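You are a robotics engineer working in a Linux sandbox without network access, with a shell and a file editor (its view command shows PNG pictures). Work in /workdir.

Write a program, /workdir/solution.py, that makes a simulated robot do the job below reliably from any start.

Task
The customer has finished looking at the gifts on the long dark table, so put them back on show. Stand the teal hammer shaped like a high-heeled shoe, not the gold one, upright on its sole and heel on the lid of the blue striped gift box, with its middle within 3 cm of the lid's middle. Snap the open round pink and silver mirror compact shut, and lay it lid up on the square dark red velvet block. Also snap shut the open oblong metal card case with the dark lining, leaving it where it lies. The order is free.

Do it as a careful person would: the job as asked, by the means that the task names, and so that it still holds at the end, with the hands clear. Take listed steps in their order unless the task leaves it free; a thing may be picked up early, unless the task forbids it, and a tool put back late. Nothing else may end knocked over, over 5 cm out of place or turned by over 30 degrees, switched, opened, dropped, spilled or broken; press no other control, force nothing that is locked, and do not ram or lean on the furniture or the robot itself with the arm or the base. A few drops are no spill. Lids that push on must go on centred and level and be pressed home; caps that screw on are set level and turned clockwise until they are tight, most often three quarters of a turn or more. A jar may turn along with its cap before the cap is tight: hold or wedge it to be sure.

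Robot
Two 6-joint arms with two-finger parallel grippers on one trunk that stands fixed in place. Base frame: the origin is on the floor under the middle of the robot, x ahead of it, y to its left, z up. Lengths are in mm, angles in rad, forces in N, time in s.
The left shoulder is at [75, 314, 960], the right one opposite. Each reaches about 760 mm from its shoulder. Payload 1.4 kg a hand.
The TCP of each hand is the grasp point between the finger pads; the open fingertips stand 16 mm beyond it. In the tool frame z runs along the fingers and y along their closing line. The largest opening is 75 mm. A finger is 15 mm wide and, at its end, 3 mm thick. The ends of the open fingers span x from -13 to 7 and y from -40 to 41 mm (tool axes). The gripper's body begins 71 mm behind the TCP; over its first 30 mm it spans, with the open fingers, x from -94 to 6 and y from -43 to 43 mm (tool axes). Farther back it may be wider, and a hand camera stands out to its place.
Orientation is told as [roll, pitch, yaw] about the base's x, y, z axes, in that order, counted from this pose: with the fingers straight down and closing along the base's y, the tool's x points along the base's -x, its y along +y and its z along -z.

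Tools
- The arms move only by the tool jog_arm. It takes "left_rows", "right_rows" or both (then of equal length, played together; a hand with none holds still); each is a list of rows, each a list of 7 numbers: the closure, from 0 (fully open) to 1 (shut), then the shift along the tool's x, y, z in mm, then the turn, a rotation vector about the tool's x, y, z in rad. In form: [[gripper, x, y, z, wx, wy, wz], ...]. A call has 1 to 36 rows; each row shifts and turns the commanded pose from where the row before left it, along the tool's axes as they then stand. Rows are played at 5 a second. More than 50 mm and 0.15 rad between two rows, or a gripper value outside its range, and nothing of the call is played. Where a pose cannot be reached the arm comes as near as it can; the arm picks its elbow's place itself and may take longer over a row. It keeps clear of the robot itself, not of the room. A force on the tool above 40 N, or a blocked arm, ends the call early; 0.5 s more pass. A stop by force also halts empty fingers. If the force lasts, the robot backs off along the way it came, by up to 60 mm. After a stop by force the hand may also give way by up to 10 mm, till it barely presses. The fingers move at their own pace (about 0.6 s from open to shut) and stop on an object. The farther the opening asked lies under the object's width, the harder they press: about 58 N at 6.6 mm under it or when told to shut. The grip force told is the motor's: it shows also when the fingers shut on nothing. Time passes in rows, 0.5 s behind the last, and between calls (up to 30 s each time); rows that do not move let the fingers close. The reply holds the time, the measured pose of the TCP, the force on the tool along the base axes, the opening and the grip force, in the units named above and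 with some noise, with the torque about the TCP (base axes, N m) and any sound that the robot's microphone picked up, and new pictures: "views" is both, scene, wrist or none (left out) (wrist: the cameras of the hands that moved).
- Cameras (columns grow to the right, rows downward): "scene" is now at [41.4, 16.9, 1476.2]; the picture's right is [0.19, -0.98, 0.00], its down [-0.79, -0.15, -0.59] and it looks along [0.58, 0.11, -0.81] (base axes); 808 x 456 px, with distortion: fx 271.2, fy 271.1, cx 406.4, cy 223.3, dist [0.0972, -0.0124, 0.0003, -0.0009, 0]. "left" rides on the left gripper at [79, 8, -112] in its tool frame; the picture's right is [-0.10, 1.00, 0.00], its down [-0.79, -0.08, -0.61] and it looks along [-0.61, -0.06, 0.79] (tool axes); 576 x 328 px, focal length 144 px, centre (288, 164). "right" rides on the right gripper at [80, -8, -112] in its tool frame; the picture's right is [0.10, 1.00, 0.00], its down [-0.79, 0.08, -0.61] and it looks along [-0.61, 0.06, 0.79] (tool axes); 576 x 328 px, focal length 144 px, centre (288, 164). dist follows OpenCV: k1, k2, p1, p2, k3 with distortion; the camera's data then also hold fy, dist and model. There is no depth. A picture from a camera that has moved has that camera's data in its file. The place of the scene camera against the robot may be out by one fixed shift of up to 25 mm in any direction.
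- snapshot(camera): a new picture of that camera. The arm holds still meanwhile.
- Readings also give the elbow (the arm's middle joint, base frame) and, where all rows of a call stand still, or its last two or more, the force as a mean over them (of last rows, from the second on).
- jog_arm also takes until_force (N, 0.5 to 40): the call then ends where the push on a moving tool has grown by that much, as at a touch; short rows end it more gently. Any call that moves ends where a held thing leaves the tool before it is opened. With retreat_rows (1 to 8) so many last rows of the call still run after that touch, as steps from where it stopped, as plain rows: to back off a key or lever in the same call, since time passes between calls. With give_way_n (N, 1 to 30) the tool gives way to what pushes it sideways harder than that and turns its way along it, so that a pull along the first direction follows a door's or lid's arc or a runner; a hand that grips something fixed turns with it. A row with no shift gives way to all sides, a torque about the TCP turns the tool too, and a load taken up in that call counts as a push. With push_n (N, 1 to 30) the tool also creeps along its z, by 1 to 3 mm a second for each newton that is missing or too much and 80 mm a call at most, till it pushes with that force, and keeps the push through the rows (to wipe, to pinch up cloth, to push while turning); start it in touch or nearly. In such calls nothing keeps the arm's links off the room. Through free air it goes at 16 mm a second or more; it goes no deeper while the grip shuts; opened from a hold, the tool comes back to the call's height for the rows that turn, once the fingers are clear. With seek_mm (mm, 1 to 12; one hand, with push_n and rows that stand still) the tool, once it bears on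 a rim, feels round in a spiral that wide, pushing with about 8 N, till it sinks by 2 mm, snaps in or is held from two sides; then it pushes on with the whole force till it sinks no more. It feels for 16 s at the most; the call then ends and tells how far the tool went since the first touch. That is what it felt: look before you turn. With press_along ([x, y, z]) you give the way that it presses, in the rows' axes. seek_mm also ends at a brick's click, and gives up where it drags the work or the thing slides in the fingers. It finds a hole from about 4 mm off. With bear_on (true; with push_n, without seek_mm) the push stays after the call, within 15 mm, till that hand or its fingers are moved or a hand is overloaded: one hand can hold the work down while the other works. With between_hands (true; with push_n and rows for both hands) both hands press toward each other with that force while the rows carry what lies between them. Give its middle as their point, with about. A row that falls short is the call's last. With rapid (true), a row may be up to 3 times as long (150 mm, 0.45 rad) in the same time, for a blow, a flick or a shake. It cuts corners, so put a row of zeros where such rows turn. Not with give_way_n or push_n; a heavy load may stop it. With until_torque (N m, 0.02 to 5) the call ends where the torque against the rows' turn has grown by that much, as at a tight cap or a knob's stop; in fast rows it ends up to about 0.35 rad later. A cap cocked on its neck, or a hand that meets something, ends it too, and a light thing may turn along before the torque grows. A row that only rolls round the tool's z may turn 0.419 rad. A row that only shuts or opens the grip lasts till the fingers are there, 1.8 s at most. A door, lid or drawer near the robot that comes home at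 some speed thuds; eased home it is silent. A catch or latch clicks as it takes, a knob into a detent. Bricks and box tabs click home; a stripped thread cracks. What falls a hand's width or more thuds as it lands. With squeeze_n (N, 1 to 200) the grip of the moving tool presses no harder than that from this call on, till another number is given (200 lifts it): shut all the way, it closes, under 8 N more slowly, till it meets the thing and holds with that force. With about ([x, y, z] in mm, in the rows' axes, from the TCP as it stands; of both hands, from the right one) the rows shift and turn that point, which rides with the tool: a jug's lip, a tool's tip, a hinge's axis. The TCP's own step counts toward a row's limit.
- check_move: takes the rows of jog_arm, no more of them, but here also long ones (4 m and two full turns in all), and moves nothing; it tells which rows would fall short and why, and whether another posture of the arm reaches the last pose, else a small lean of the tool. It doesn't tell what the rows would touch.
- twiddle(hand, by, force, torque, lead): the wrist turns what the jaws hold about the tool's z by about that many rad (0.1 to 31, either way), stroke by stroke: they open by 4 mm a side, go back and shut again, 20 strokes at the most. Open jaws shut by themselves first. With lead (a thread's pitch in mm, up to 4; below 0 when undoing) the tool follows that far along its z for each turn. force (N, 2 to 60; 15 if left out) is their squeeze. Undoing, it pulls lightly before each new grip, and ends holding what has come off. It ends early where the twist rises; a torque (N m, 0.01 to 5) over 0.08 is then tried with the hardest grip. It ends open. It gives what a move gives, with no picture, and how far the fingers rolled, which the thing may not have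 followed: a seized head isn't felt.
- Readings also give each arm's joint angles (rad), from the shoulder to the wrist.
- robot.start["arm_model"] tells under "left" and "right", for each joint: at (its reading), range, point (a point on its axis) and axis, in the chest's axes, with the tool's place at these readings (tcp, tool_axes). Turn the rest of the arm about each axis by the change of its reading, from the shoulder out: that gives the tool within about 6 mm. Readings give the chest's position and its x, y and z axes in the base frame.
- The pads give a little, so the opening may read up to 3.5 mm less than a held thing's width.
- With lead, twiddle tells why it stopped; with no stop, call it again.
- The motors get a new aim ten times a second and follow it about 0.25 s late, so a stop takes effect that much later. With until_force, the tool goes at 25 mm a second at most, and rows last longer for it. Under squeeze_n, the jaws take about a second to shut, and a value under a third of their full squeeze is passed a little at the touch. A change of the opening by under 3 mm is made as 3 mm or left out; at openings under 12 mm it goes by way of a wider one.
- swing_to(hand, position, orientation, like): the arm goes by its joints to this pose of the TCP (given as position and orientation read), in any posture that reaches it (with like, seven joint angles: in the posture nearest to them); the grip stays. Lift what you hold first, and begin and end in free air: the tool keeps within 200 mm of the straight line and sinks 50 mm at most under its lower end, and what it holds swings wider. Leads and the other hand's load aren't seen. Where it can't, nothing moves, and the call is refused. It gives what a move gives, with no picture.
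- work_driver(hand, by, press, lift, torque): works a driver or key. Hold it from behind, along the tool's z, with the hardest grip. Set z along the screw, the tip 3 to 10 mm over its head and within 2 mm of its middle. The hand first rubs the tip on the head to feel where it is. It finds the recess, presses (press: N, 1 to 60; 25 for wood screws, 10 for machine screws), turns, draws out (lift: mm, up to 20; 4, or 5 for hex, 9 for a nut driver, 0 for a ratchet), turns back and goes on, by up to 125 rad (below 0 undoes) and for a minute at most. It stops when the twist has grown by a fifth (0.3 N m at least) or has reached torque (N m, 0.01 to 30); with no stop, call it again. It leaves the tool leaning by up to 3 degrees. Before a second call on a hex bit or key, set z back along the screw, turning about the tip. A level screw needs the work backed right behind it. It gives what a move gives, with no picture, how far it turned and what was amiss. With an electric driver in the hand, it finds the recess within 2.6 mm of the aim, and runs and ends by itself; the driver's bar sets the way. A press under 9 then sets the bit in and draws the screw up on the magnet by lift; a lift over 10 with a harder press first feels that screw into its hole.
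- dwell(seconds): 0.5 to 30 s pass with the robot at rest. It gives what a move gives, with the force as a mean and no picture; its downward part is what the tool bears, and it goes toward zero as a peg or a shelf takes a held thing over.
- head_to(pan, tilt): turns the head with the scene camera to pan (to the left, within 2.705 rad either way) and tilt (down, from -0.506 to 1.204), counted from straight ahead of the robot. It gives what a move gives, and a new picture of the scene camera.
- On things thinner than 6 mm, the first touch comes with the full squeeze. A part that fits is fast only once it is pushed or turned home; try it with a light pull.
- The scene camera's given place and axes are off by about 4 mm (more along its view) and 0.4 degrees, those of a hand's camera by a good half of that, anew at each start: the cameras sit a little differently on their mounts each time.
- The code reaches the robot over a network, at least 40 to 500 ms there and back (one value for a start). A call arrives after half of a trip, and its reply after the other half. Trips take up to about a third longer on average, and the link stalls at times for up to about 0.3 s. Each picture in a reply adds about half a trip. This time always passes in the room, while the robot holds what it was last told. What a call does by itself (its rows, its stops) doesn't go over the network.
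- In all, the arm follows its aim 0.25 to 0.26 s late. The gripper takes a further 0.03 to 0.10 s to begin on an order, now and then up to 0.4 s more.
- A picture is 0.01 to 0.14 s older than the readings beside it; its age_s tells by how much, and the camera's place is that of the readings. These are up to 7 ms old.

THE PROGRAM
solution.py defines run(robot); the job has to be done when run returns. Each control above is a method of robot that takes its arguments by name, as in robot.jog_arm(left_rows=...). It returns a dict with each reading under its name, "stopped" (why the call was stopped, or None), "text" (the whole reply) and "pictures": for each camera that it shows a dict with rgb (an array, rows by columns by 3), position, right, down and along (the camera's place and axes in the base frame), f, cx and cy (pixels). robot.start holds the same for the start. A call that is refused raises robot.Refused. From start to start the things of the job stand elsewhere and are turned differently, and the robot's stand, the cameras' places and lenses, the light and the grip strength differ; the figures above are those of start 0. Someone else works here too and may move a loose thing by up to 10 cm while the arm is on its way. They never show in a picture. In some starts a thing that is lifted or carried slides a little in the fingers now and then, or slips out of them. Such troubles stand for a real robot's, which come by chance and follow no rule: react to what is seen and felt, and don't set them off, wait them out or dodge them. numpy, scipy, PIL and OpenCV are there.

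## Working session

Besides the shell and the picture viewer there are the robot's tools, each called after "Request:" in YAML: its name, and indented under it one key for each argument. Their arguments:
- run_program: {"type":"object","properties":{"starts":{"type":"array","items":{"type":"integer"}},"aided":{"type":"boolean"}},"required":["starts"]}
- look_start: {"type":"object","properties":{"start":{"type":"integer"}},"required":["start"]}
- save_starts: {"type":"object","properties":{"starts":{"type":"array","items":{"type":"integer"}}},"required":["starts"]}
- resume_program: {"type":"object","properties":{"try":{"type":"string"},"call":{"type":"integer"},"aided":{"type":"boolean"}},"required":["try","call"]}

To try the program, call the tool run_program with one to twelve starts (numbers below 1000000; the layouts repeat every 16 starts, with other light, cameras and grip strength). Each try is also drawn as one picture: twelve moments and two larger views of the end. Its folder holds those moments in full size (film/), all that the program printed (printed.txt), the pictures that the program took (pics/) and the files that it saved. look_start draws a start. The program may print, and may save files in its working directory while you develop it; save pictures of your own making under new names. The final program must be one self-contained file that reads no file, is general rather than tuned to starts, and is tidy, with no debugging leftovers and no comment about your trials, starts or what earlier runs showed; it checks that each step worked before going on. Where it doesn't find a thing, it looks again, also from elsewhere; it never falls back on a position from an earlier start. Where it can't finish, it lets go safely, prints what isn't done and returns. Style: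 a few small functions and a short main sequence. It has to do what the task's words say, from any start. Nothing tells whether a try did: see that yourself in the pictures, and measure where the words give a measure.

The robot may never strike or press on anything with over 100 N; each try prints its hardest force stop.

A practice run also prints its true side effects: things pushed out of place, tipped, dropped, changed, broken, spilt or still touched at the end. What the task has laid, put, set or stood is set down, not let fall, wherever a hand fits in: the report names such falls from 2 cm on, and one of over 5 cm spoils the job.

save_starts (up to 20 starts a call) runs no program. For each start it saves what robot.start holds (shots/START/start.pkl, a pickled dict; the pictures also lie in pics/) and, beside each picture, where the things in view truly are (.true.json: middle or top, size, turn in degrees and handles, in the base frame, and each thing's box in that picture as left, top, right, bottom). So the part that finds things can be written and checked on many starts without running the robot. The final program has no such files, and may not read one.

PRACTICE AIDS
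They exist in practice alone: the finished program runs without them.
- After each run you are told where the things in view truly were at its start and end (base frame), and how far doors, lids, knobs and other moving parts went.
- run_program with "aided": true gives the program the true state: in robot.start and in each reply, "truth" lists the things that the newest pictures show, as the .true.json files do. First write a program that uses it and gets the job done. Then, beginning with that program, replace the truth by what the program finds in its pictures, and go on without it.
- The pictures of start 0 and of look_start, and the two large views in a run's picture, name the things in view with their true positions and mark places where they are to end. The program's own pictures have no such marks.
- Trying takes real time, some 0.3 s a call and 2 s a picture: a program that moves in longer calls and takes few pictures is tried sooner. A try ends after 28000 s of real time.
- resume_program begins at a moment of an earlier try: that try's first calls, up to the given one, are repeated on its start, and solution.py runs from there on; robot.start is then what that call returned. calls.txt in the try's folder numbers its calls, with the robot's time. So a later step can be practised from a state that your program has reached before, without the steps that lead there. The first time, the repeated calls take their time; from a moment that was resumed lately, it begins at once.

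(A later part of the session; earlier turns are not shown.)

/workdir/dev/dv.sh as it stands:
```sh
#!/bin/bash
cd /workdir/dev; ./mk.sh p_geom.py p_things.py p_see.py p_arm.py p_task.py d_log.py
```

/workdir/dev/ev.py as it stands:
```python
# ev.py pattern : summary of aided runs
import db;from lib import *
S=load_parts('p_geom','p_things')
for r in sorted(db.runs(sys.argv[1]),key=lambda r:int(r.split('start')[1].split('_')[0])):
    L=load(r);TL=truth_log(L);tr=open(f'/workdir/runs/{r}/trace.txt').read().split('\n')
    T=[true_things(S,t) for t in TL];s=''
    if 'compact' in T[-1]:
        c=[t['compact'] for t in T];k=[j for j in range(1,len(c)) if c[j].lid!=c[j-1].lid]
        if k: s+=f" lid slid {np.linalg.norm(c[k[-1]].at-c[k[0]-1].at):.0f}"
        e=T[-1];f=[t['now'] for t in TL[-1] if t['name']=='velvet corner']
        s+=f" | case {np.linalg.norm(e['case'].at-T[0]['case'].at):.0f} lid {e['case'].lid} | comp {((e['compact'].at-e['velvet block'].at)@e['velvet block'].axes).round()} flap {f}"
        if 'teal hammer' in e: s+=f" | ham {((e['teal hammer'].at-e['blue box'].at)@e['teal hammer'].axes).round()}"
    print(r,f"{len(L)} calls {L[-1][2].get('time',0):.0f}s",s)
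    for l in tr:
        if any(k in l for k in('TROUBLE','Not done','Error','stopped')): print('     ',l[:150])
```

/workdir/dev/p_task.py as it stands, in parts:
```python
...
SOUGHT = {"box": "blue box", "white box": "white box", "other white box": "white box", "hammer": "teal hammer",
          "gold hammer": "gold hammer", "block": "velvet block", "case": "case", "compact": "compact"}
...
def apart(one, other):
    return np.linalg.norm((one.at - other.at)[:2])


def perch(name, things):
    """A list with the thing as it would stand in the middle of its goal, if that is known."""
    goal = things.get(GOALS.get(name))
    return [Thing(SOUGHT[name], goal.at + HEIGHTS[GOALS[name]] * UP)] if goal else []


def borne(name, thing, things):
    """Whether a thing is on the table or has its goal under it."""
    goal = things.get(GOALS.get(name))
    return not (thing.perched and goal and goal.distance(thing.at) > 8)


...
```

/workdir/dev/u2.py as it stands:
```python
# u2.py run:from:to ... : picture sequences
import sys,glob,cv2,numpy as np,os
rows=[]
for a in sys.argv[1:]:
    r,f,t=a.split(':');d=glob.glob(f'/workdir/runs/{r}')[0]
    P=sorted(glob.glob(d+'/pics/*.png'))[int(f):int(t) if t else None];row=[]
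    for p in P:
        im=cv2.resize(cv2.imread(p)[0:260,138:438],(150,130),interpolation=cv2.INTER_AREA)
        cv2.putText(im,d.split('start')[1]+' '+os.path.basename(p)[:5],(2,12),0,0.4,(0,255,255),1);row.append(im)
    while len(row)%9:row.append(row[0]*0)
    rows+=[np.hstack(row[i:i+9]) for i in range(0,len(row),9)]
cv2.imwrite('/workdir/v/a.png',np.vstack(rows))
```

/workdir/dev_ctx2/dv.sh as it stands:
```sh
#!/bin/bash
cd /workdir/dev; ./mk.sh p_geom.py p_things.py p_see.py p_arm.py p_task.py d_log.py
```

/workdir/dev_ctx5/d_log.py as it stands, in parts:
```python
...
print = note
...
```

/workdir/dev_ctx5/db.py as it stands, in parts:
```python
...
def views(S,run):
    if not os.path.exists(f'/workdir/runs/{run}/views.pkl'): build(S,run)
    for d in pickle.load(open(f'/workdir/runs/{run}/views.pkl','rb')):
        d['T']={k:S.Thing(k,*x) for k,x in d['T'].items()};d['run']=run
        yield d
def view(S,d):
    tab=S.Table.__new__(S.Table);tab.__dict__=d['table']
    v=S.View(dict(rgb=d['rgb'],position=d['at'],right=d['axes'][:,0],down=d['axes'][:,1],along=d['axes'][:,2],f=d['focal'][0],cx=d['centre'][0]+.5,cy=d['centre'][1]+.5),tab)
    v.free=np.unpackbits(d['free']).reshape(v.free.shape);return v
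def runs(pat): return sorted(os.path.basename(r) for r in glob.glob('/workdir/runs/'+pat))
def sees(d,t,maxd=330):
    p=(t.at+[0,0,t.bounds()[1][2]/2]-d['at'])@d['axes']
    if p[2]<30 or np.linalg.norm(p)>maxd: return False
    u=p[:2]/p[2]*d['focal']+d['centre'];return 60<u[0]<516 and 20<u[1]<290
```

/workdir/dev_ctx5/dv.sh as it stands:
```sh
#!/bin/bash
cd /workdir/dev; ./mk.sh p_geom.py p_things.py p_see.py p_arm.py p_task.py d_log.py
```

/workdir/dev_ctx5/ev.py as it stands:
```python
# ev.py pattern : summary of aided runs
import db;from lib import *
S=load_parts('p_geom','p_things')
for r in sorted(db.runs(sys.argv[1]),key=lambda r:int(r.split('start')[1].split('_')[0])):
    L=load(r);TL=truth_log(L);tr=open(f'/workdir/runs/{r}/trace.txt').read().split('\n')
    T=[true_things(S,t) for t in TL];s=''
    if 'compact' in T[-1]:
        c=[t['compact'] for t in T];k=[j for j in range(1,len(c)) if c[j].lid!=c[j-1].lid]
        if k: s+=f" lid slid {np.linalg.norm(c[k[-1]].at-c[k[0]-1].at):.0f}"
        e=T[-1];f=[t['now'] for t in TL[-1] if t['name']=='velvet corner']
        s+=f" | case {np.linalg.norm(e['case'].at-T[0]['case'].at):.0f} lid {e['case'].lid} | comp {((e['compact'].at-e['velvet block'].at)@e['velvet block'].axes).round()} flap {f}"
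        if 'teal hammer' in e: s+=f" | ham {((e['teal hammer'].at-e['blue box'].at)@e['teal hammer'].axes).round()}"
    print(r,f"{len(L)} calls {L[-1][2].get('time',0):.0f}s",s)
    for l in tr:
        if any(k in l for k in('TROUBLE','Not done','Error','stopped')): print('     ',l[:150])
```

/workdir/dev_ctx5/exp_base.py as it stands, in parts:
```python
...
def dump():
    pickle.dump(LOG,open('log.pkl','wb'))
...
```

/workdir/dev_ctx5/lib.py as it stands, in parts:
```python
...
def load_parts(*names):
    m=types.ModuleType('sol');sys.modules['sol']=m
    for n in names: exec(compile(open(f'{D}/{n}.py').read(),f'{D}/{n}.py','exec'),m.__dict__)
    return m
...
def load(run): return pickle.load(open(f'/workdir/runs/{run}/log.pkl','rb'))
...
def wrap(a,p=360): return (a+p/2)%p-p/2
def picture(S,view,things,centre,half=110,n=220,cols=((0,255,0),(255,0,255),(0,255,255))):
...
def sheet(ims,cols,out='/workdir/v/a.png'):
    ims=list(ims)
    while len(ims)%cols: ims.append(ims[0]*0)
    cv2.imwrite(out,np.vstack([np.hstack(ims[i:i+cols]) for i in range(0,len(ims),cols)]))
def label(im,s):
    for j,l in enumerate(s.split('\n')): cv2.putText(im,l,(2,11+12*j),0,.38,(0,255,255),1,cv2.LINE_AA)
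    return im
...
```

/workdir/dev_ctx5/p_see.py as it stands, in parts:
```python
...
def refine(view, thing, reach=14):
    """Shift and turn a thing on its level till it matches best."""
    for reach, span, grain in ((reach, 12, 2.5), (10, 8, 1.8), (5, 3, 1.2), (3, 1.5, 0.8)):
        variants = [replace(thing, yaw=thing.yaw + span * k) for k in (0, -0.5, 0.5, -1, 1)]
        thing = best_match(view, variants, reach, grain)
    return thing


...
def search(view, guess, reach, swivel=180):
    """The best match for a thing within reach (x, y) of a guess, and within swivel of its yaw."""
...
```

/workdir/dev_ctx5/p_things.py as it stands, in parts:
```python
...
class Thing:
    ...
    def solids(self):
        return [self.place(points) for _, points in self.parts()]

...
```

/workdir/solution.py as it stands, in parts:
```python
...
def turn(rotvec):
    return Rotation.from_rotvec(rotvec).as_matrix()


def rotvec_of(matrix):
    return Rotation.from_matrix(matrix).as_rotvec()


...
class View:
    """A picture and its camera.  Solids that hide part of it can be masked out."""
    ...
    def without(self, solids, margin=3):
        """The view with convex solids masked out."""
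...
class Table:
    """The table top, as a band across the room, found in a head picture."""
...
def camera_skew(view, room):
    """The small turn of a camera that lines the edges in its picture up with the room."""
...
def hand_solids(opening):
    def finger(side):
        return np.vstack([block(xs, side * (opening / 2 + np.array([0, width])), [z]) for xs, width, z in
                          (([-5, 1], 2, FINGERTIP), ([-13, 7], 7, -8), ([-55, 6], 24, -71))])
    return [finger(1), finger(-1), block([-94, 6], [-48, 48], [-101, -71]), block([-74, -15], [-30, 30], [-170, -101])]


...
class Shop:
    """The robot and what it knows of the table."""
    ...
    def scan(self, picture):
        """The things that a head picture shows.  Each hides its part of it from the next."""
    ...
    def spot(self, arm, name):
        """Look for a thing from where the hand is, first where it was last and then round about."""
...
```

View /workdir/v/a.png

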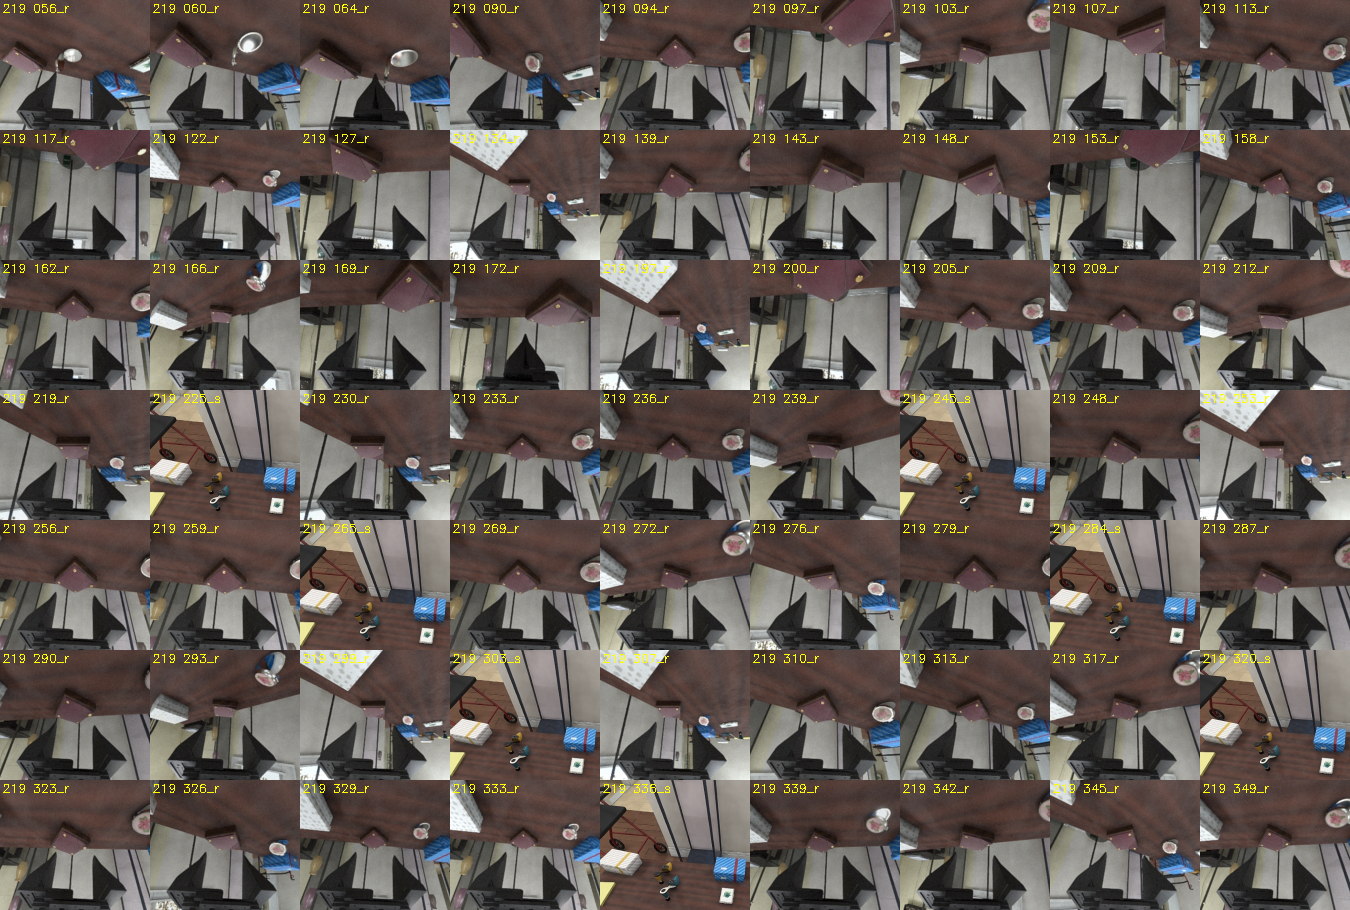

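```bash
cd /workdir/dev; cat lib.py | head -80; cat d_log.py; cat ../runs/019_start219/pics/007_scene.json | tr -d ' \n'; python3 - <<'E'
import cv2,numpy as np
d='/workdir/runs/019_start219/pics/'
ims=[cv2.imread(d+n+'.png') for n in('056_right','060_right','064_right','090_right')]
cv2.imwrite('/workdir/v/a.png',np.vstack([np.hstack(ims[:2]),np.hstack(ims[2:])]))
E
```

```text
import sys,types,os
D=os.path.dirname(os.path.abspath(__file__))
def load_parts(*names):
    m=types.ModuleType('sol');sys.modules['sol']=m
    for n in names: exec(compile(open(f'{D}/{n}.py').read(),f'{D}/{n}.py','exec'),m.__dict__)
    return m
import numpy as np,cv2,pickle
def load(run): return pickle.load(open(f'/workdir/runs/{run}/log.pkl','rb'))
def true_things(S,entries):
    """truth entries (latest per thing) -> dict kind -> Thing"""
    T={}
    for t in entries:
        n=t['name'];c=np.array(t['centre'],float)
        if 'size' not in t: continue
        at=np.array([c[0],c[1],t['foot_top_z'][0]])
        if n=='shoe hammer': T.setdefault('h',[]).append(S.Thing('teal hammer',at,t['yaw']))
        if n=='stock box lid' and t['size'][0]==168: T['blue box']=S.Thing('blue box',at-[0,0,53],t['yaw'])
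        if n=='velvet plinth': T['velvet block']=S.Thing('velvet block',at,t['yaw'])
        if n=='card case': T['case']=S.Thing('case',at,t['yaw'],100)
        if n=='mirror compact': T['compact']=S.Thing('compact',at,t['yaw']-90,100)
    for t in entries:
        if t['name']=='teal card case lid' and 'case' in T: T['case'].lid=round(t['now']) if t['now']>3 else 0
        if t['name']=='pink mirror compact lid' and 'compact' in T: T['compact'].lid=round(t['now']) if t['now']>3 else 0
    h=T.pop('h',[])
    if len(h)==2: T['teal hammer']=h[0];T['gold hammer']=h[1];h[1].kind='gold hammer'
    return T
def wrap(a,p=360): return (a+p/2)%p-p/2
def picture(S,view,things,centre,half=110,n=220,cols=((0,255,0),(255,0,255),(0,255,255))):
    along=centre-view.at;d=np.linalg.norm(along);along=along/d
    right=S.unit(np.cross(view.axes[:,1],along));down=np.cross(along,right)
    g=np.linspace(-half,half,n);X,Y=np.meshgrid(g,g)
    P=centre+X[...,None]*right+Y[...,None]*down
    px=view.project(P).astype(np.float32)
    im=cv2.remap(view.rgb,px,None,cv2.INTER_CUBIC)[...,::-1];im=(255*(im/255)**.75).astype(np.uint8).copy()
    im[cv2.remap(view.free,px,None,cv2.INTER_NEAREST)==0,0]=120
    for t,c in zip(things,cols):
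        for _,p in t.parts():
            q=t.place(p)-view.at;u=(np.c_[q@right,q@down]/np.maximum(q@along,5)[:,None]*d+half)/(2*half)*(n-1)
            cv2.polylines(im,[cv2.convexHull(np.int32(u*8))],True,c,1,cv2.LINE_AA,3)
    return im
def sheet(ims,cols,out='/workdir/v/a.png'):
    ims=list(ims)
    while len(ims)%cols: ims.append(ims[0]*0)
    cv2.imwrite(out,np.vstack([np.hstack(ims[i:i+cols]) for i in range(0,len(ims),cols)]))
def label(im,s):
    for j,l in enumerate(s.split('\n')): cv2.putText(im,l,(2,11+12*j),0,.38,(0,255,255),1,cv2.LINE_AA)
    return im
def truth_log(L):
    """list (per log entry) of accumulated truth entries"""
    hs=[]
    for n,k,o in L:
        h=[t for t in o.get('truth',[]) if t['name']=='shoe hammer']
        if len(h)==2: hs=sorted(h,key=lambda t:t['centre'][1]);break
    def key(t):
        if t['name']=='shoe hammer' and hs: return 'h1' if np.linalg.norm(np.subtract(t['centre'],hs[1]['centre']))<25 else 'h0'
        return t['name']+str(t.get('size',[0])[0] if 'box' in t['name'] else '')
    T={}
    for n,k,o in L:
        for t in o.get('truth',[]): T.setdefault(key(t),t)
    out=[]
    for n,k,o in L:
        for t in o.get('truth',[]): T[key(t)]=t
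        out.append([T[k] for k in sorted(T)])
    return out
class Fake:
    def __init__(s,start): s.start=start
    def jog_arm(s,**k): return s.o
def replay(S,run):
    """yields (i, arm, view, true things) for every hand picture, with the arm's skew learnt as in the run"""
    L=load(run);TL=truth_log(L);r=Fake(L[0][2])
    sc=[o['pictures']['scene'] for n,k,o in L[1:] if 'scene' in o.get('pictures',{})]
    tab=S.Table(S.View(sc[0]));A={s:S.Arm(r,s) for s in('left','right')}
    for i,(n,k,o) in enumerate(L):
        for side,a in A.items():
            if i and side in o.get('pictures',{}):
                r.o=o;a.reply=o;yield i,a,a.look(tab),true_things(S,TL[i])
def explain(S,view,thing,n=230):
    """picture | picture with outlines | score per pixel"""
    P=S.Patch(view,thing,1,.6);sh=P.draw(thing);st=np.arange(-P.half,P.half+1)
    px=view.project(P.eye+P.ray(np.dstack(np.meshgrid(st,st)))).astype(np.float32)


# ---- development logging (not part of the final program)
import pickle, traceback
LOG, NOTES = [], []
class Rec:
    def __init__(s, robot):
        s.r = robot; s.start = robot.start; s.Refused = robot.Refused; LOG.append(('start', {}, robot.start))
    def __getattr__(s, n):
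        f = getattr(s.r, n)
        def g(**k):
            o = f(**k); LOG.append((n, k, o))
            odd = [str(v)[:90] for key, v in o.items() if 'reach' in key] + ([o['stopped']] if o.get('stopped') else []) + ([o['heard']] if o.get('heard') else [])
            if odd: note('  !', *odd)
            return o
        return g
_out = open('trace.txt', 'w')
def note(*a):
    _out.write('%d ' % (len(LOG) - 1) + ' '.join(str(np.round(x, 1)) if isinstance(x, (np.ndarray, float)) else str(x) for x in a) + '\n'); _out.flush()
def brief(t):
    return 'None' if t is None else '%s (%.0f %.0f %.0f) yaw %.0f lid %.0f fit %.2f shown %.2f' % (t.kind, *t.at, (t.yaw + 180) % 360 - 180, t.lid, t.fit, t.shown)
def _wrap(owner, name, after):
    f = owner[name] if isinstance(owner, dict) else getattr(owner, name)
    def g(*a, **k):
        r = f(*a, **k); after(r, *a, **k); return r
    if isinstance(owner, dict): owner[name] = g
    else: setattr(owner, name, g)
def _ht(axes):
    return 'h%.0f t%.0f' % (np.degrees(np.arctan2(-axes[0, 1], axes[1, 1])), np.degrees(np.arcsin(-axes[2, 0])))
def _spot(r, shop, arm, name, *a, **k):
    NOTES.append((len(LOG) - 1, arm.side, name, r and dict(r.__dict__), dict(offsets=arm.offsets, rise=arm.rise, load=arm.load)))
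    note('spot', name, brief(r), 'rise %.1f' % arm.rise)
_wrap(Shop, 'spot', _spot)
_wrap(Shop, 'check', lambda r, shop, arm, name, **k: note('check', name, r))
_wrap(Arm, 'touch_down', lambda r, arm, p, *a, **k: note('touch', r, arm.position - p, 'w', arm.read('width')))
_wrap(globals(), 'pick_up', lambda r, shop, arm, *a: note('picked', arm.read('width')))
_wrap(Shop, 'survey', lambda r, shop, *a, **k: [note('survey', brief(t)) for t in shop.things.values() if 'white' not in t.kind])
_wrap(globals(), 'choose', lambda r, *a, **k: len(r) > 1 and note('plan', *[f'{p.round(0)} {_ht(R)}' for p, R in r[1::2]]))
_wrap(Arm, 'move', lambda r, arm, p, R, *a, **k: np.linalg.norm(p - arm.position) < 8 or note('MISS', arm.side, p - arm.position))
Trouble.__init__ = lambda s, m: note('TROUBLE', m)
_run, _print = run, print
print = note
def run(robot):
    try:
        _run(Rec(robot))
    except Exception:
        note(traceback.format_exc()); _print(traceback.format_exc())
    finally:
        pickle.dump(LOG, open('log.pkl', 'wb')); pickle.dump(NOTES, open('notes.pkl', 'wb'))
{"position":[41.5,8.7,1475.0],"right":[0.0993,-0.9951,0.0],"down":[-0.809,-0.0808,-0.5822],"along":[0.5793,0.0578,-0.813],"f":325.7,"cx":406.4,"cy":223.3,"fy":325.7,"dist":[0.0972,-0.0124,0.0003,-0.0009,0],"model":"radial","age_s":0.037}
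```

View /workdir/v/a.png

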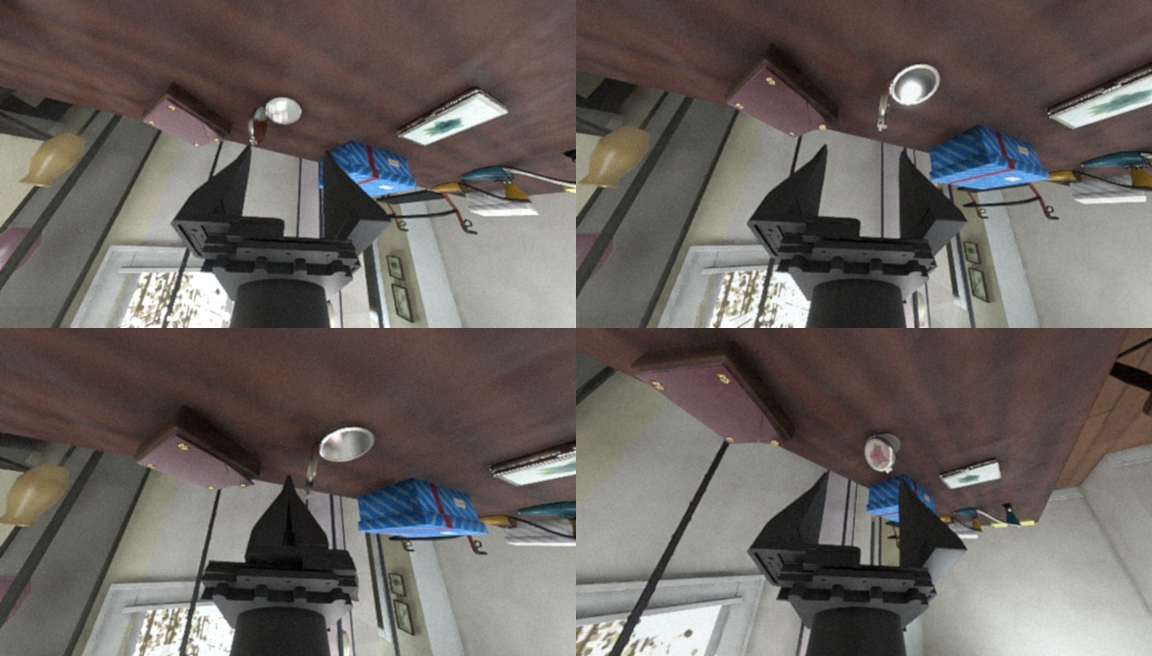

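```bash
cd /workdir/dev; cp ../solution.py /workdir/dev_ctx5/solution_019.py; cat > u3.py <<'E'
# u3.py run name pics... : offline replay of spot() on an unaided run
from lib import *
import json,glob
S=load_parts('p_geom','p_things','p_see','p_arm','p_task')
def pic(p):
    d=json.load(open(p[:-4]+'.json'));d['rgb']=cv2.imread(p)[...,::-1].copy();return d
def brief(t): return '%s (%.0f %.0f %.0f) yaw %.0f lid %.0f fit %.2f shown %.2f' % (t.kind, *t.at, (t.yaw + 180) % 360 - 180, t.lid, t.fit, t.shown)
class A:
    rise=0;load=[]
    def __init__(s,side): s.side=side
    def look(s,table):
        d=pic(s.p);cam=np.array([d['right'],d['down'],d['along']]).T
        sg=1 if s.side=='right' else -1
        ct=np.array([[0.1*sg,1,0],[-.79,.08*sg,-.61],[-.61,.06*sg,.79]]).T
        R=S.turn(S.rotvec_of(cam@np.linalg.inv(ct)));tcp=np.array(d['position'])-R@[80,-8*sg,-112]
        v=S.View(d,table).without([q@R.T+tcp for q in S.hand_solids(75)])
        k=S.turn(S.camera_skew(v,table.axes));v.at=tcp+k@(v.at-tcp);v.axes=k@v.axes;s.view=v;return v
    def gauge_height(s,view,t): return t
def setup(run):
    P=sorted(glob.glob(f'/workdir/runs/{run}/pics/*.png'))
    shop=S.Shop.__new__(S.Shop);shop.things={};shop.pressed=dict.fromkeys(S.HINGES,0.0)
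    sc=pic([p for p in P if 'scene' in p][1]);shop.table=S.Table(S.View(sc));shop.things=shop.scan(sc)
    return shop,{p.split('/')[-1][:3]:p for p in P}
if __name__=='__main__':
    shop,P=setup(sys.argv[1]);print(shop.table.near,shop.table.far)
    for t in shop.things.values(): print(brief(t))
    ims=[]
    for a in sys.argv[2:]:
        n,name=a.split(':');arm=A('right' if 'right' in P[n] else 'left');arm.p=P[n]
        f=shop.spot(arm,name);print(n,brief(f));ims.append(label(picture(S,arm.view,[f],f.middle,150,300),n+' %.2f'%f.fit))
    sheet(ims,4)
E
python3 u3.py 019_start219 012:case 046:case 056:compact 090:compact 094:compact 103:compact 219:block 230:block; ./dv.sh
```

```text
375.0 744.0
blue box (675 94 760) yaw -90 lid 0 fit 0.85 shown 1.00
white box (544 -511 760) yaw -89 lid 0 fit 0.63 shown 1.00
white box (667 707 760) yaw 81 lid 0 fit 0.47 shown 1.00
teal hammer (535 392 760) yaw 0 lid 0 fit 0.66 shown 1.00
gold hammer (637 462 760) yaw -1 lid 0 fit 0.46 shown 1.00
velvet block (679 -274 760) yaw -40 lid 0 fit 0.66 shown 1.00
case (513 94 760) yaw -90 lid 100 fit 0.74 shown 1.00
compact (599 -131 760) yaw 108 lid 100 fit 0.79 shown 1.00
012 case (521 70 760) yaw -91 lid 100 fit 0.71 shown 0.99
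046 case (528 71 760) yaw 93 lid 0 fit 0.82 shown 1.00
056 compact (613 -143 760) yaw 110 lid 100 fit 0.73 shown 0.99
090 compact (692 -299 790) yaw 99 lid 0 fit 0.88 shown 1.00
094 compact (707 -287 790) yaw 100 lid 0 fit 0.37 shown 1.00
103 compact (671 -282 790) yaw 104 lid 0 fit 0.80 shown 1.00
219 velvet block (697 -288 760) yaw 142 lid 0 fit 0.41 shown 0.53
230 velvet block (694 -287 760) yaw 141 lid 0 fit 0.41 shown 0.51
1131 ../solution.py
```

View /workdir/v/a.png

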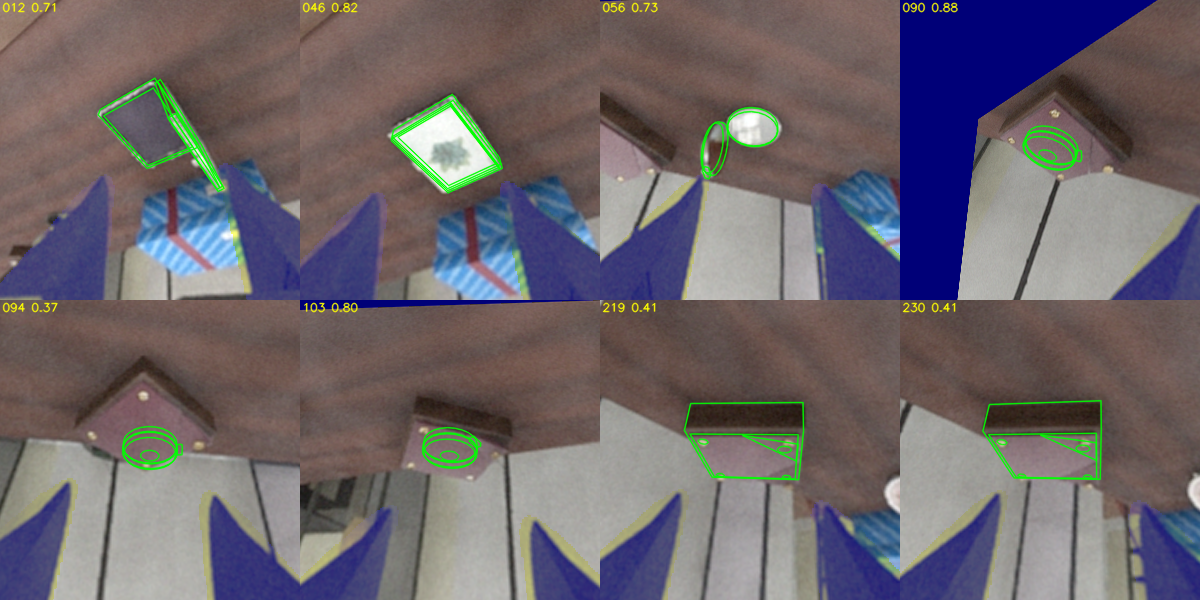

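Request:
run_program:
  starts: [219,114]
  aided: true

```text
start 219: the program ran to its end; ended at 340 s after 173 calls; force stops 0; side effects: none; picture: runs/020_start219/film.png
truly, at the start (base frame, mm): shoe hammer middle [541.0, 379.0, 798.0], turned 0.0 degrees; stock box lid middle [678.0, 80.0, 823.0], turned -90.0 degrees; pink mirror compact lid middle [618.0, -178.0, 793.0], turned to 100.1 degrees (shut 0.0, open 115.0); mirror compact middle [603.0, -146.0, 763.0], turned -155.0 degrees; velvet plinth middle [687.0, -290.0, 775.0], turned 52.0 degrees; teal card case lid middle [518.0, 123.0, 803.0], turned to 100.0 degrees (shut 0.0, open 115.0); shoe hammer middle [643.0, 450.0, 798.0], turned 0.0 degrees; card case middle [518.0, 80.0, 765.0], turned -90.0 degrees; order pad middle [470.0, 726.0, 766.0], turned -86.0 degrees; velvet corner middle [682.0, -247.0, 791.0], turned to 14.0 degrees (shut 0.0, open 26.0)
truly, at the end (base frame, mm): shoe hammer middle [682.0, 77.0, 871.0], turned -56.0 degrees; stock box lid middle [678.0, 80.0, 823.0], turned -90.0 degrees; pink mirror compact lid middle [684.0, -298.0, 800.0], turned to -0.0 degrees (shut 0.0, open 115.0); mirror compact middle [684.0, -298.0, 793.0], turned 114.0 degrees; velvet plinth middle [687.0, -290.0, 775.0], turned 52.0 degrees; teal card case lid middle [518.0, 80.0, 773.0], turned to -0.0 degrees (shut 0.0, open 115.0); order pad middle [470.0, 726.0, 766.0], turned -86.0 degrees; stock box lid middle [550.0, -526.0, 815.0], turned -89.0 degrees
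truly, parts that move: pink mirror compact lid turns from 0 (shut) to 115 (open) degrees: 100.1 at the start, -0 to 100.1 on the way, -0 at the end; teal card case lid turns from 0 (shut) to 115 (open) degrees: 100 at the start, -0 to 100 on the way, -0 at the end; velvet corner turns from 0 (shut) to 26 (open) degrees: 14 at the start, 14 to 14 on the way, 14 at the end; brass tack slides from 0 (shut) to 9 (open) mm: 0 at the start, 0 to 0 on the way, 0 at the end

start 114: the program ran to its end; ended at 387 s after 201 calls; force stops 0; side effects: none; picture: runs/020_start114/film.png
truly, at the start (base frame, mm): shoe hammer middle [572.0, 263.0, 798.0], turned 0.0 degrees; stock box lid middle [612.0, 80.0, 823.0], turned -90.0 degrees; pink mirror compact lid middle [396.0, -294.0, 793.0], turned to 100.1 degrees (shut 0.0, open 115.0); mirror compact middle [426.0, -276.0, 763.0], turned 120.0 degrees; velvet plinth middle [593.0, -186.0, 775.0], turned 154.0 degrees; teal card case lid middle [452.0, 123.0, 803.0], turned to 100.0 degrees (shut 0.0, open 115.0); velvet corner middle [552.0, -200.0, 791.0], turned to 14.0 degrees (shut 0.0, open 26.0); shoe hammer middle [577.0, 450.0, 798.0], turned 0.0 degrees; order pad middle [420.0, 726.0, 766.0], turned -86.0 degrees; stock box lid middle [500.0, -526.0, 815.0], turned -89.0 degrees; card case middle [452.0, 80.0, 765.0], turned -90.0 degrees; stock box middle [500.0, -526.0, 790.0], turned -89.0 degrees
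truly, at the end (base frame, mm): shoe hammer middle [624.0, 71.0, 871.0], turned -55.0 degrees; stock box lid middle [612.0, 79.0, 823.0], turned -90.0 degrees; pink mirror compact lid middle [597.0, -105.0, 800.0], turned to -0.0 degrees (shut 0.0, open 115.0); mirror compact middle [596.0, -105.0, 793.0], turned 137.0 degrees; velvet plinth middle [583.0, -113.0, 775.0], turned 157.0 degrees; teal card case lid middle [452.0, 80.0, 773.0], turned to -0.0 degrees (shut 0.0, open 115.0); order pad middle [420.0, 726.0, 766.0], turned -86.0 degrees; stock box lid middle [500.0, -526.0, 815.0], turned -89.0 degrees; stock box middle [500.0, -526.0, 790.0], turned -89.0 degrees
truly, parts that move: pink mirror compact lid turns from 0 (shut) to 115 (open) degrees: 100.1 at the start, -0 to 100.1 on the way, -0 at the end; teal card case lid turns from 0 (shut) to 115 (open) degrees: 100 at the start, -0 to 100 on the way, -0 at the end; velvet corner turns from 0 (shut) to 26 (open) degrees: 14 at the start, 13.9 to 14 on the way, 13.9 at the end; brass tack slides from 0 (shut) to 9 (open) mm: 0 at the start, 0 to 0 on the way, 0 at the end
```

```bash
cd /workdir/dev; ls ../runs/019_start114/pics/*.png | sed 's/.*\///; s/\.png//' | tr '\n' ' ' | cut -c1-1500; echo; python3 ev.py '020*'; cat db.py; nproc; python3 u2.py 019_start114:18:36 019_start113:18:27
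```

```text
000_left 000_right 000_scene 007_scene 012_left 017_left 022_left 046_left 055_right 059_right 063_right 086_right 090_right 093_right 098_right 102_right 122_right 138_right 147_left 150_left 154_left 160_left 162_left 165_left 178_left 194_left 198_left 201_left 205_left 208_left 213_scene 218_left 

020_start114 202 calls 386s  lid slid 2 | case 0 lid 0 | comp [ -9. -12.  30.] flap [13.9] | ham [13.  5. 73.]
      99   ! stopped in row 7 (right hand): the held thing left the tool; the commanded pose is now the measured one
      99 TROUBLE it slipped out of the fingers
020_start219 174 calls 340s  lid slid 9 | case 0 lid 0 | comp [-8. -3. 30.] flap [14.0] | ham [ 5.  2. 73.]
# cache of hand views with truth:  db.build(runs), db.views(S, run)
from lib import *
import glob
def build(S,run):
    out=[]
    for i,arm,v,T in replay(S,run):
        out.append(dict(i=i,side=arm.side,at=v.at,axes=v.axes,focal=v.focal,centre=v.centre,rgb=v.rgb,free=np.packbits(v.free),table=v.table.__dict__,
                        T={k:(t.at,t.yaw,t.lid) for k,t in T.items()},width=arm.read('width'),tcp=arm.position,tool=arm.axes))
    pickle.dump(out,open(f'/workdir/runs/{run}/views.pkl','wb'))
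def views(S,run):
    if not os.path.exists(f'/workdir/runs/{run}/views.pkl'): build(S,run)
    for d in pickle.load(open(f'/workdir/runs/{run}/views.pkl','rb')):
        d['T']={k:S.Thing(k,*x) for k,x in d['T'].items()};d['run']=run
        yield d
def view(S,d):
    tab=S.Table.__new__(S.Table);tab.__dict__=d['table']
    v=S.View(dict(rgb=d['rgb'],position=d['at'],right=d['axes'][:,0],down=d['axes'][:,1],along=d['axes'][:,2],f=d['focal'][0],cx=d['centre'][0]+.5,cy=d['centre'][1]+.5),tab)
    v.free=np.unpackbits(d['free']).reshape(v.free.shape);return v
def runs(pat): return sorted(os.path.basename(r) for r in glob.glob('/workdir/runs/'+pat))
def sees(d,t,maxd=330):
    p=(t.at+[0,0,t.bounds()[1][2]/2]-d['at'])@d['axes']
    if p[2]<30 or np.linalg.norm(p)>maxd: return False
    u=p[:2]/p[2]*d['focal']+d['centre'];return 60<u[0]<516 and 20<u[1]<290
2
```

View /workdir/v/a.png

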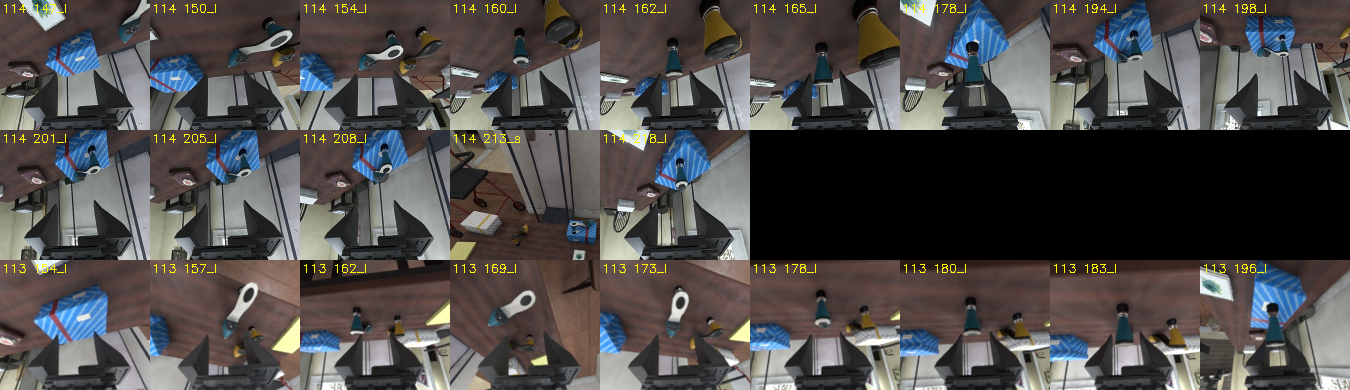

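```bash
cd /workdir/dev; cat > u4.py <<'E'
from u3 import *
shop,P=setup('019_start114');ims=[]
shop.things['case'].lid=0
for a in '147:box 178:box 194:hammer 198:hammer 201:hammer 205:hammer 208:hammer 218:hammer'.split():
    n,name=a.split(':');arm=A('left');arm.p=P[n]
    if n=='194': shop.things['hammer']=S.Thing('teal hammer',shop.things['box'].at+[3,-3,73],-50)
    f=shop.spot(arm,name);print(n,brief(f),'|',brief(shop.things['box']));ims.append(label(picture(S,arm.view,[f,shop.things['box']],f.middle,150,300),n+' %.2f'%f.fit))
sheet(ims,4)
E
python3 u4.py
```

```text
147 blue box (609 89 760) yaw -90 lid 0 fit 0.73 shown 1.00 | blue box (609 89 760) yaw -90 lid 0 fit 0.73 shown 1.00
178 blue box (611 91 760) yaw -91 lid 0 fit 0.50 shown 0.99 | blue box (611 91 760) yaw -91 lid 0 fit 0.50 shown 0.99
194 teal hammer (660 97 833) yaw 160 lid 0 fit 0.39 shown 1.00 | blue box (610 90 760) yaw -90 lid 0 fit 0.53 shown 0.88
198 teal hammer (672 20 833) yaw 123 lid 0 fit 0.40 shown 1.00 | blue box (610 90 760) yaw -90 lid 0 fit 0.53 shown 0.88
201 teal hammer (681 97 760) yaw 160 lid 0 fit 0.01 shown 1.00 | blue box (610 90 760) yaw -90 lid 0 fit 0.53 shown 0.88
205 teal hammer (517 176 760) yaw 33 lid 0 fit 0.00 shown 0.00 | blue box (610 90 760) yaw -90 lid 0 fit 0.53 shown 0.88
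208 teal hammer (681 47 760) yaw -52 lid 0 fit 0.15 shown 1.00 | blue box (610 90 760) yaw -90 lid 0 fit 0.53 shown 0.88
218 teal hammer (618 85 833) yaw -44 lid 0 fit 0.42 shown 1.00 | blue box (610 93 760) yaw -90 lid 0 fit 0.67 shown 0.74
```

View /workdir/v/a.png

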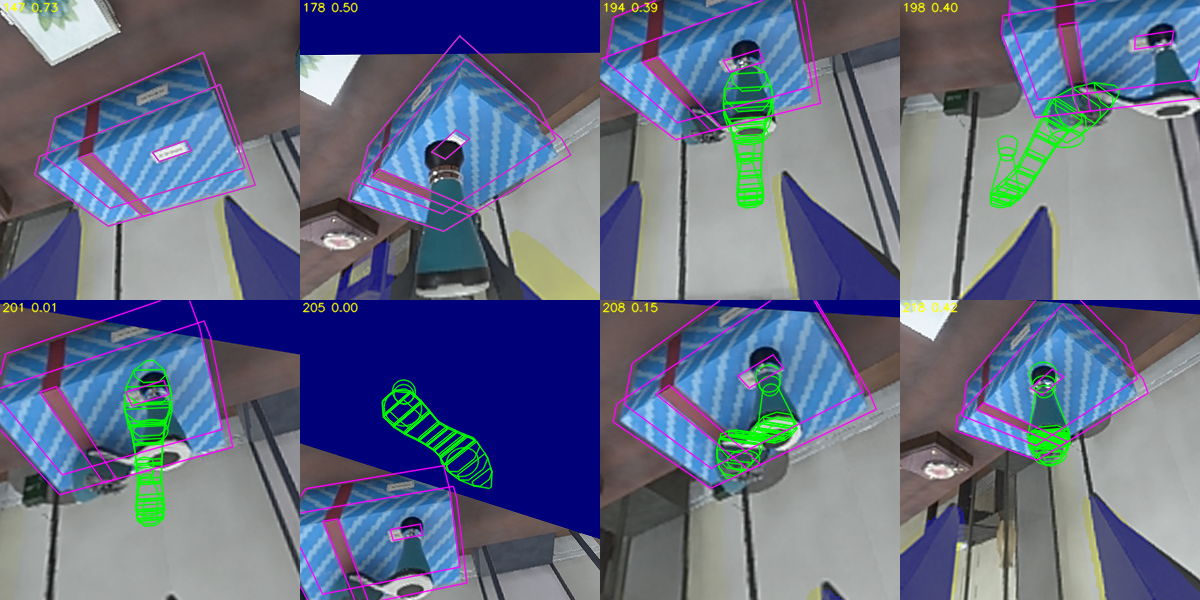

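```bash
cd /workdir/dev; ls -d ../runs/0*/ | wc -l; ls ../runs/*/log.pkl | sed 's/.*runs\/\(...\).*/\1/' | uniq -c | tr '\n' ' '; cat > b0.py <<'E'
# collects calibrated views of the goals -> bench.pkl
import db;from lib import *
from multiprocessing import Pool
S=load_parts('p_geom','p_things','p_see','p_arm','p_task')
def one(r):
    out=[]
    try: V=list(db.views(S,r))
    except Exception as e: return out
    for d in V:
        T=d['T']
        for name,goal in(('compact','velvet block'),('teal hammer','blue box')):
            if name not in T or goal not in T or not db.sees(d,T[goal],380): continue
            t,g=T[name],T[goal];h=30 if name=='compact' else 73
            if d['width']<62 and np.linalg.norm(d['tcp']-t.at)<110: continue
            if abs(t.at[2]-760-h)<3 and S.apart(t,g)<30: pos=True
            elif t.at[2]<763: pos=False
            else: continue
            if pos and not db.sees(d,t,330): continue
            v=db.view(S,d);vv=v.without(t.solids(),1) if pos else v
            f=S.refine(vv,g,20)
            if f.fit<.3 or f.shown<.5: continue
            e=dict(d);e['T']={k:(x.at,x.yaw,x.lid) for k,x in T.items()};e.update(name=name,goal=goal,pos=pos,at=d['at']+(g.at-f.at))
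            out.append(e)
    return out
if __name__=='__main__':
    R=[r for r in db.runs('0*') if os.path.exists(f'/workdir/runs/{r}/log.pkl') and int(r[:3])>=8]
    with Pool(2) as p: B=sum(p.map(one,R,1),[])
    pickle.dump(B,open('bench.pkl','wb'))
    from collections import Counter;print(len(R),Counter((e['name'],e['pos']) for e in B))
E
time OMP_NUM_THREADS=1 python3 b0.py
```

```text
109
      1 002       1 003       1 004       8 005       1 006       1 007       6 008       4 009       6 010       7 011      10 012       2 013       1 014      10 015      12 016      12 017       2 020 72 Counter({('teal hammer', False): 591, ('compact', False): 414, ('compact', True): 86, ('teal hammer', True): 62})
real	2m5.843s
user	4m1.614s
sys	0m3.157s
```

```bash
cd /workdir/dev; cat > b1.py <<'E'
# b1.py c|h [step] : perched matches on true cases and on empty goals
import db;from lib import *
from multiprocessing import Pool
S=load_parts('p_geom','p_things','p_see','p_arm','p_task')
B=[e for e in pickle.load(open('bench.pkl','rb')) if (e['name']=='compact')==(sys.argv[1]=='c')]
step=int(sys.argv[2]) if len(sys.argv)>2 else 1
B=[e for e in B if e['pos']]+[e for e in B if not e['pos']][::step]
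class A:
    def look(s,t): return s.v
    def gauge_height(s,v,t): return t
def one(i):
    e=B[i];rng=np.random.default_rng(i);T={k:S.Thing(k,*x) for k,x in e['T'].items()}
    arm=A();arm.v=db.view(S,e);arm.v.at=arm.v.at+rng.normal(0,2,3)
    shop=S.Shop.__new__(S.Shop);shop.table=arm.v.table;shop.pressed={}
    shop.things={n:S.replace(T[k],close=True) for n,k in S.SOUGHT.items() if k in T}
    name='compact' if e['name']=='compact' else 'hammer';t=T[e['name']];shop.spot_neighbours=lambda *a:0
    if e['pos']:
        shop.things[name]=S.replace(t,at=t.at+np.r_[rng.normal(0,6,2),0],yaw=t.yaw+rng.normal(0,8),lid=0.)
        shop.things[name].at[2]=S.perch(name,shop.things)[0].at[2]
        f=shop.spot(arm,name)
    else:
        f=S.search(shop.look(arm,name),S.perch(name,shop.things)[0],70)
        if not S.borne(name,f,shop.things): f.fit=0
    return f.fit,np.linalg.norm(f.at-t.at),wrap(f.yaw-t.yaw),f.__dict__,arm.v.at
if __name__=='__main__':
    with Pool(2) as p: R=p.map(one,range(len(B)),2)
    pos=np.array([e['pos'] for e in B]);F=np.array([r[:3] for r in R])
    print('pos',pos.sum(),'fit pct',np.percentile(F[pos,0],[0,3,10,50]).round(2),'err pct',np.percentile(F[pos,1],[50,90,97,100]).round(0),'bad',((F[pos,1]>15)|(F[pos,0]<.3)).sum())
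    print('neg',(~pos).sum(),'fit pct',np.percentile(F[~pos,0],[50,90,97,100]).round(2),'>.3:',(F[~pos,0]>.3).sum(),'>.2:',(F[~pos,0]>.2).sum())
    bad=np.where(pos,F[:,0]-(F[:,1]>15),9).argsort()[:10].tolist()+np.where(~pos,-F[:,0],9).argsort()[:10].tolist();ims=[]
    for i in bad:
        v=db.view(S,B[i]);v.at=R[i][4];f=S.Thing(**R[i][3])
        ims.append(label(picture(S,v,[f],f.middle,80 if sys.argv[1]=='c' else 140,200),f"{B[i]['run'][:3]}_{B[i]['run'][9:]} {B[i]['i']} {'POS' if pos[i] else 'neg'}\nfit {F[i,0]:.2f} err {F[i,1]:.0f}"))
    sheet(ims,5)
E
time OMP_NUM_THREADS=1 python3 b1.py c 2
```

```text
pos 86 fit pct [0.39 0.43 0.65 0.8 ] err pct [ 4.  8. 11. 15.] bad 1
neg 207 fit pct [0.47 0.9  0.95 0.98] >.3: 124 >.2: 126
real	1m43.639s
user	3m24.136s
sys	0m0.741s
```

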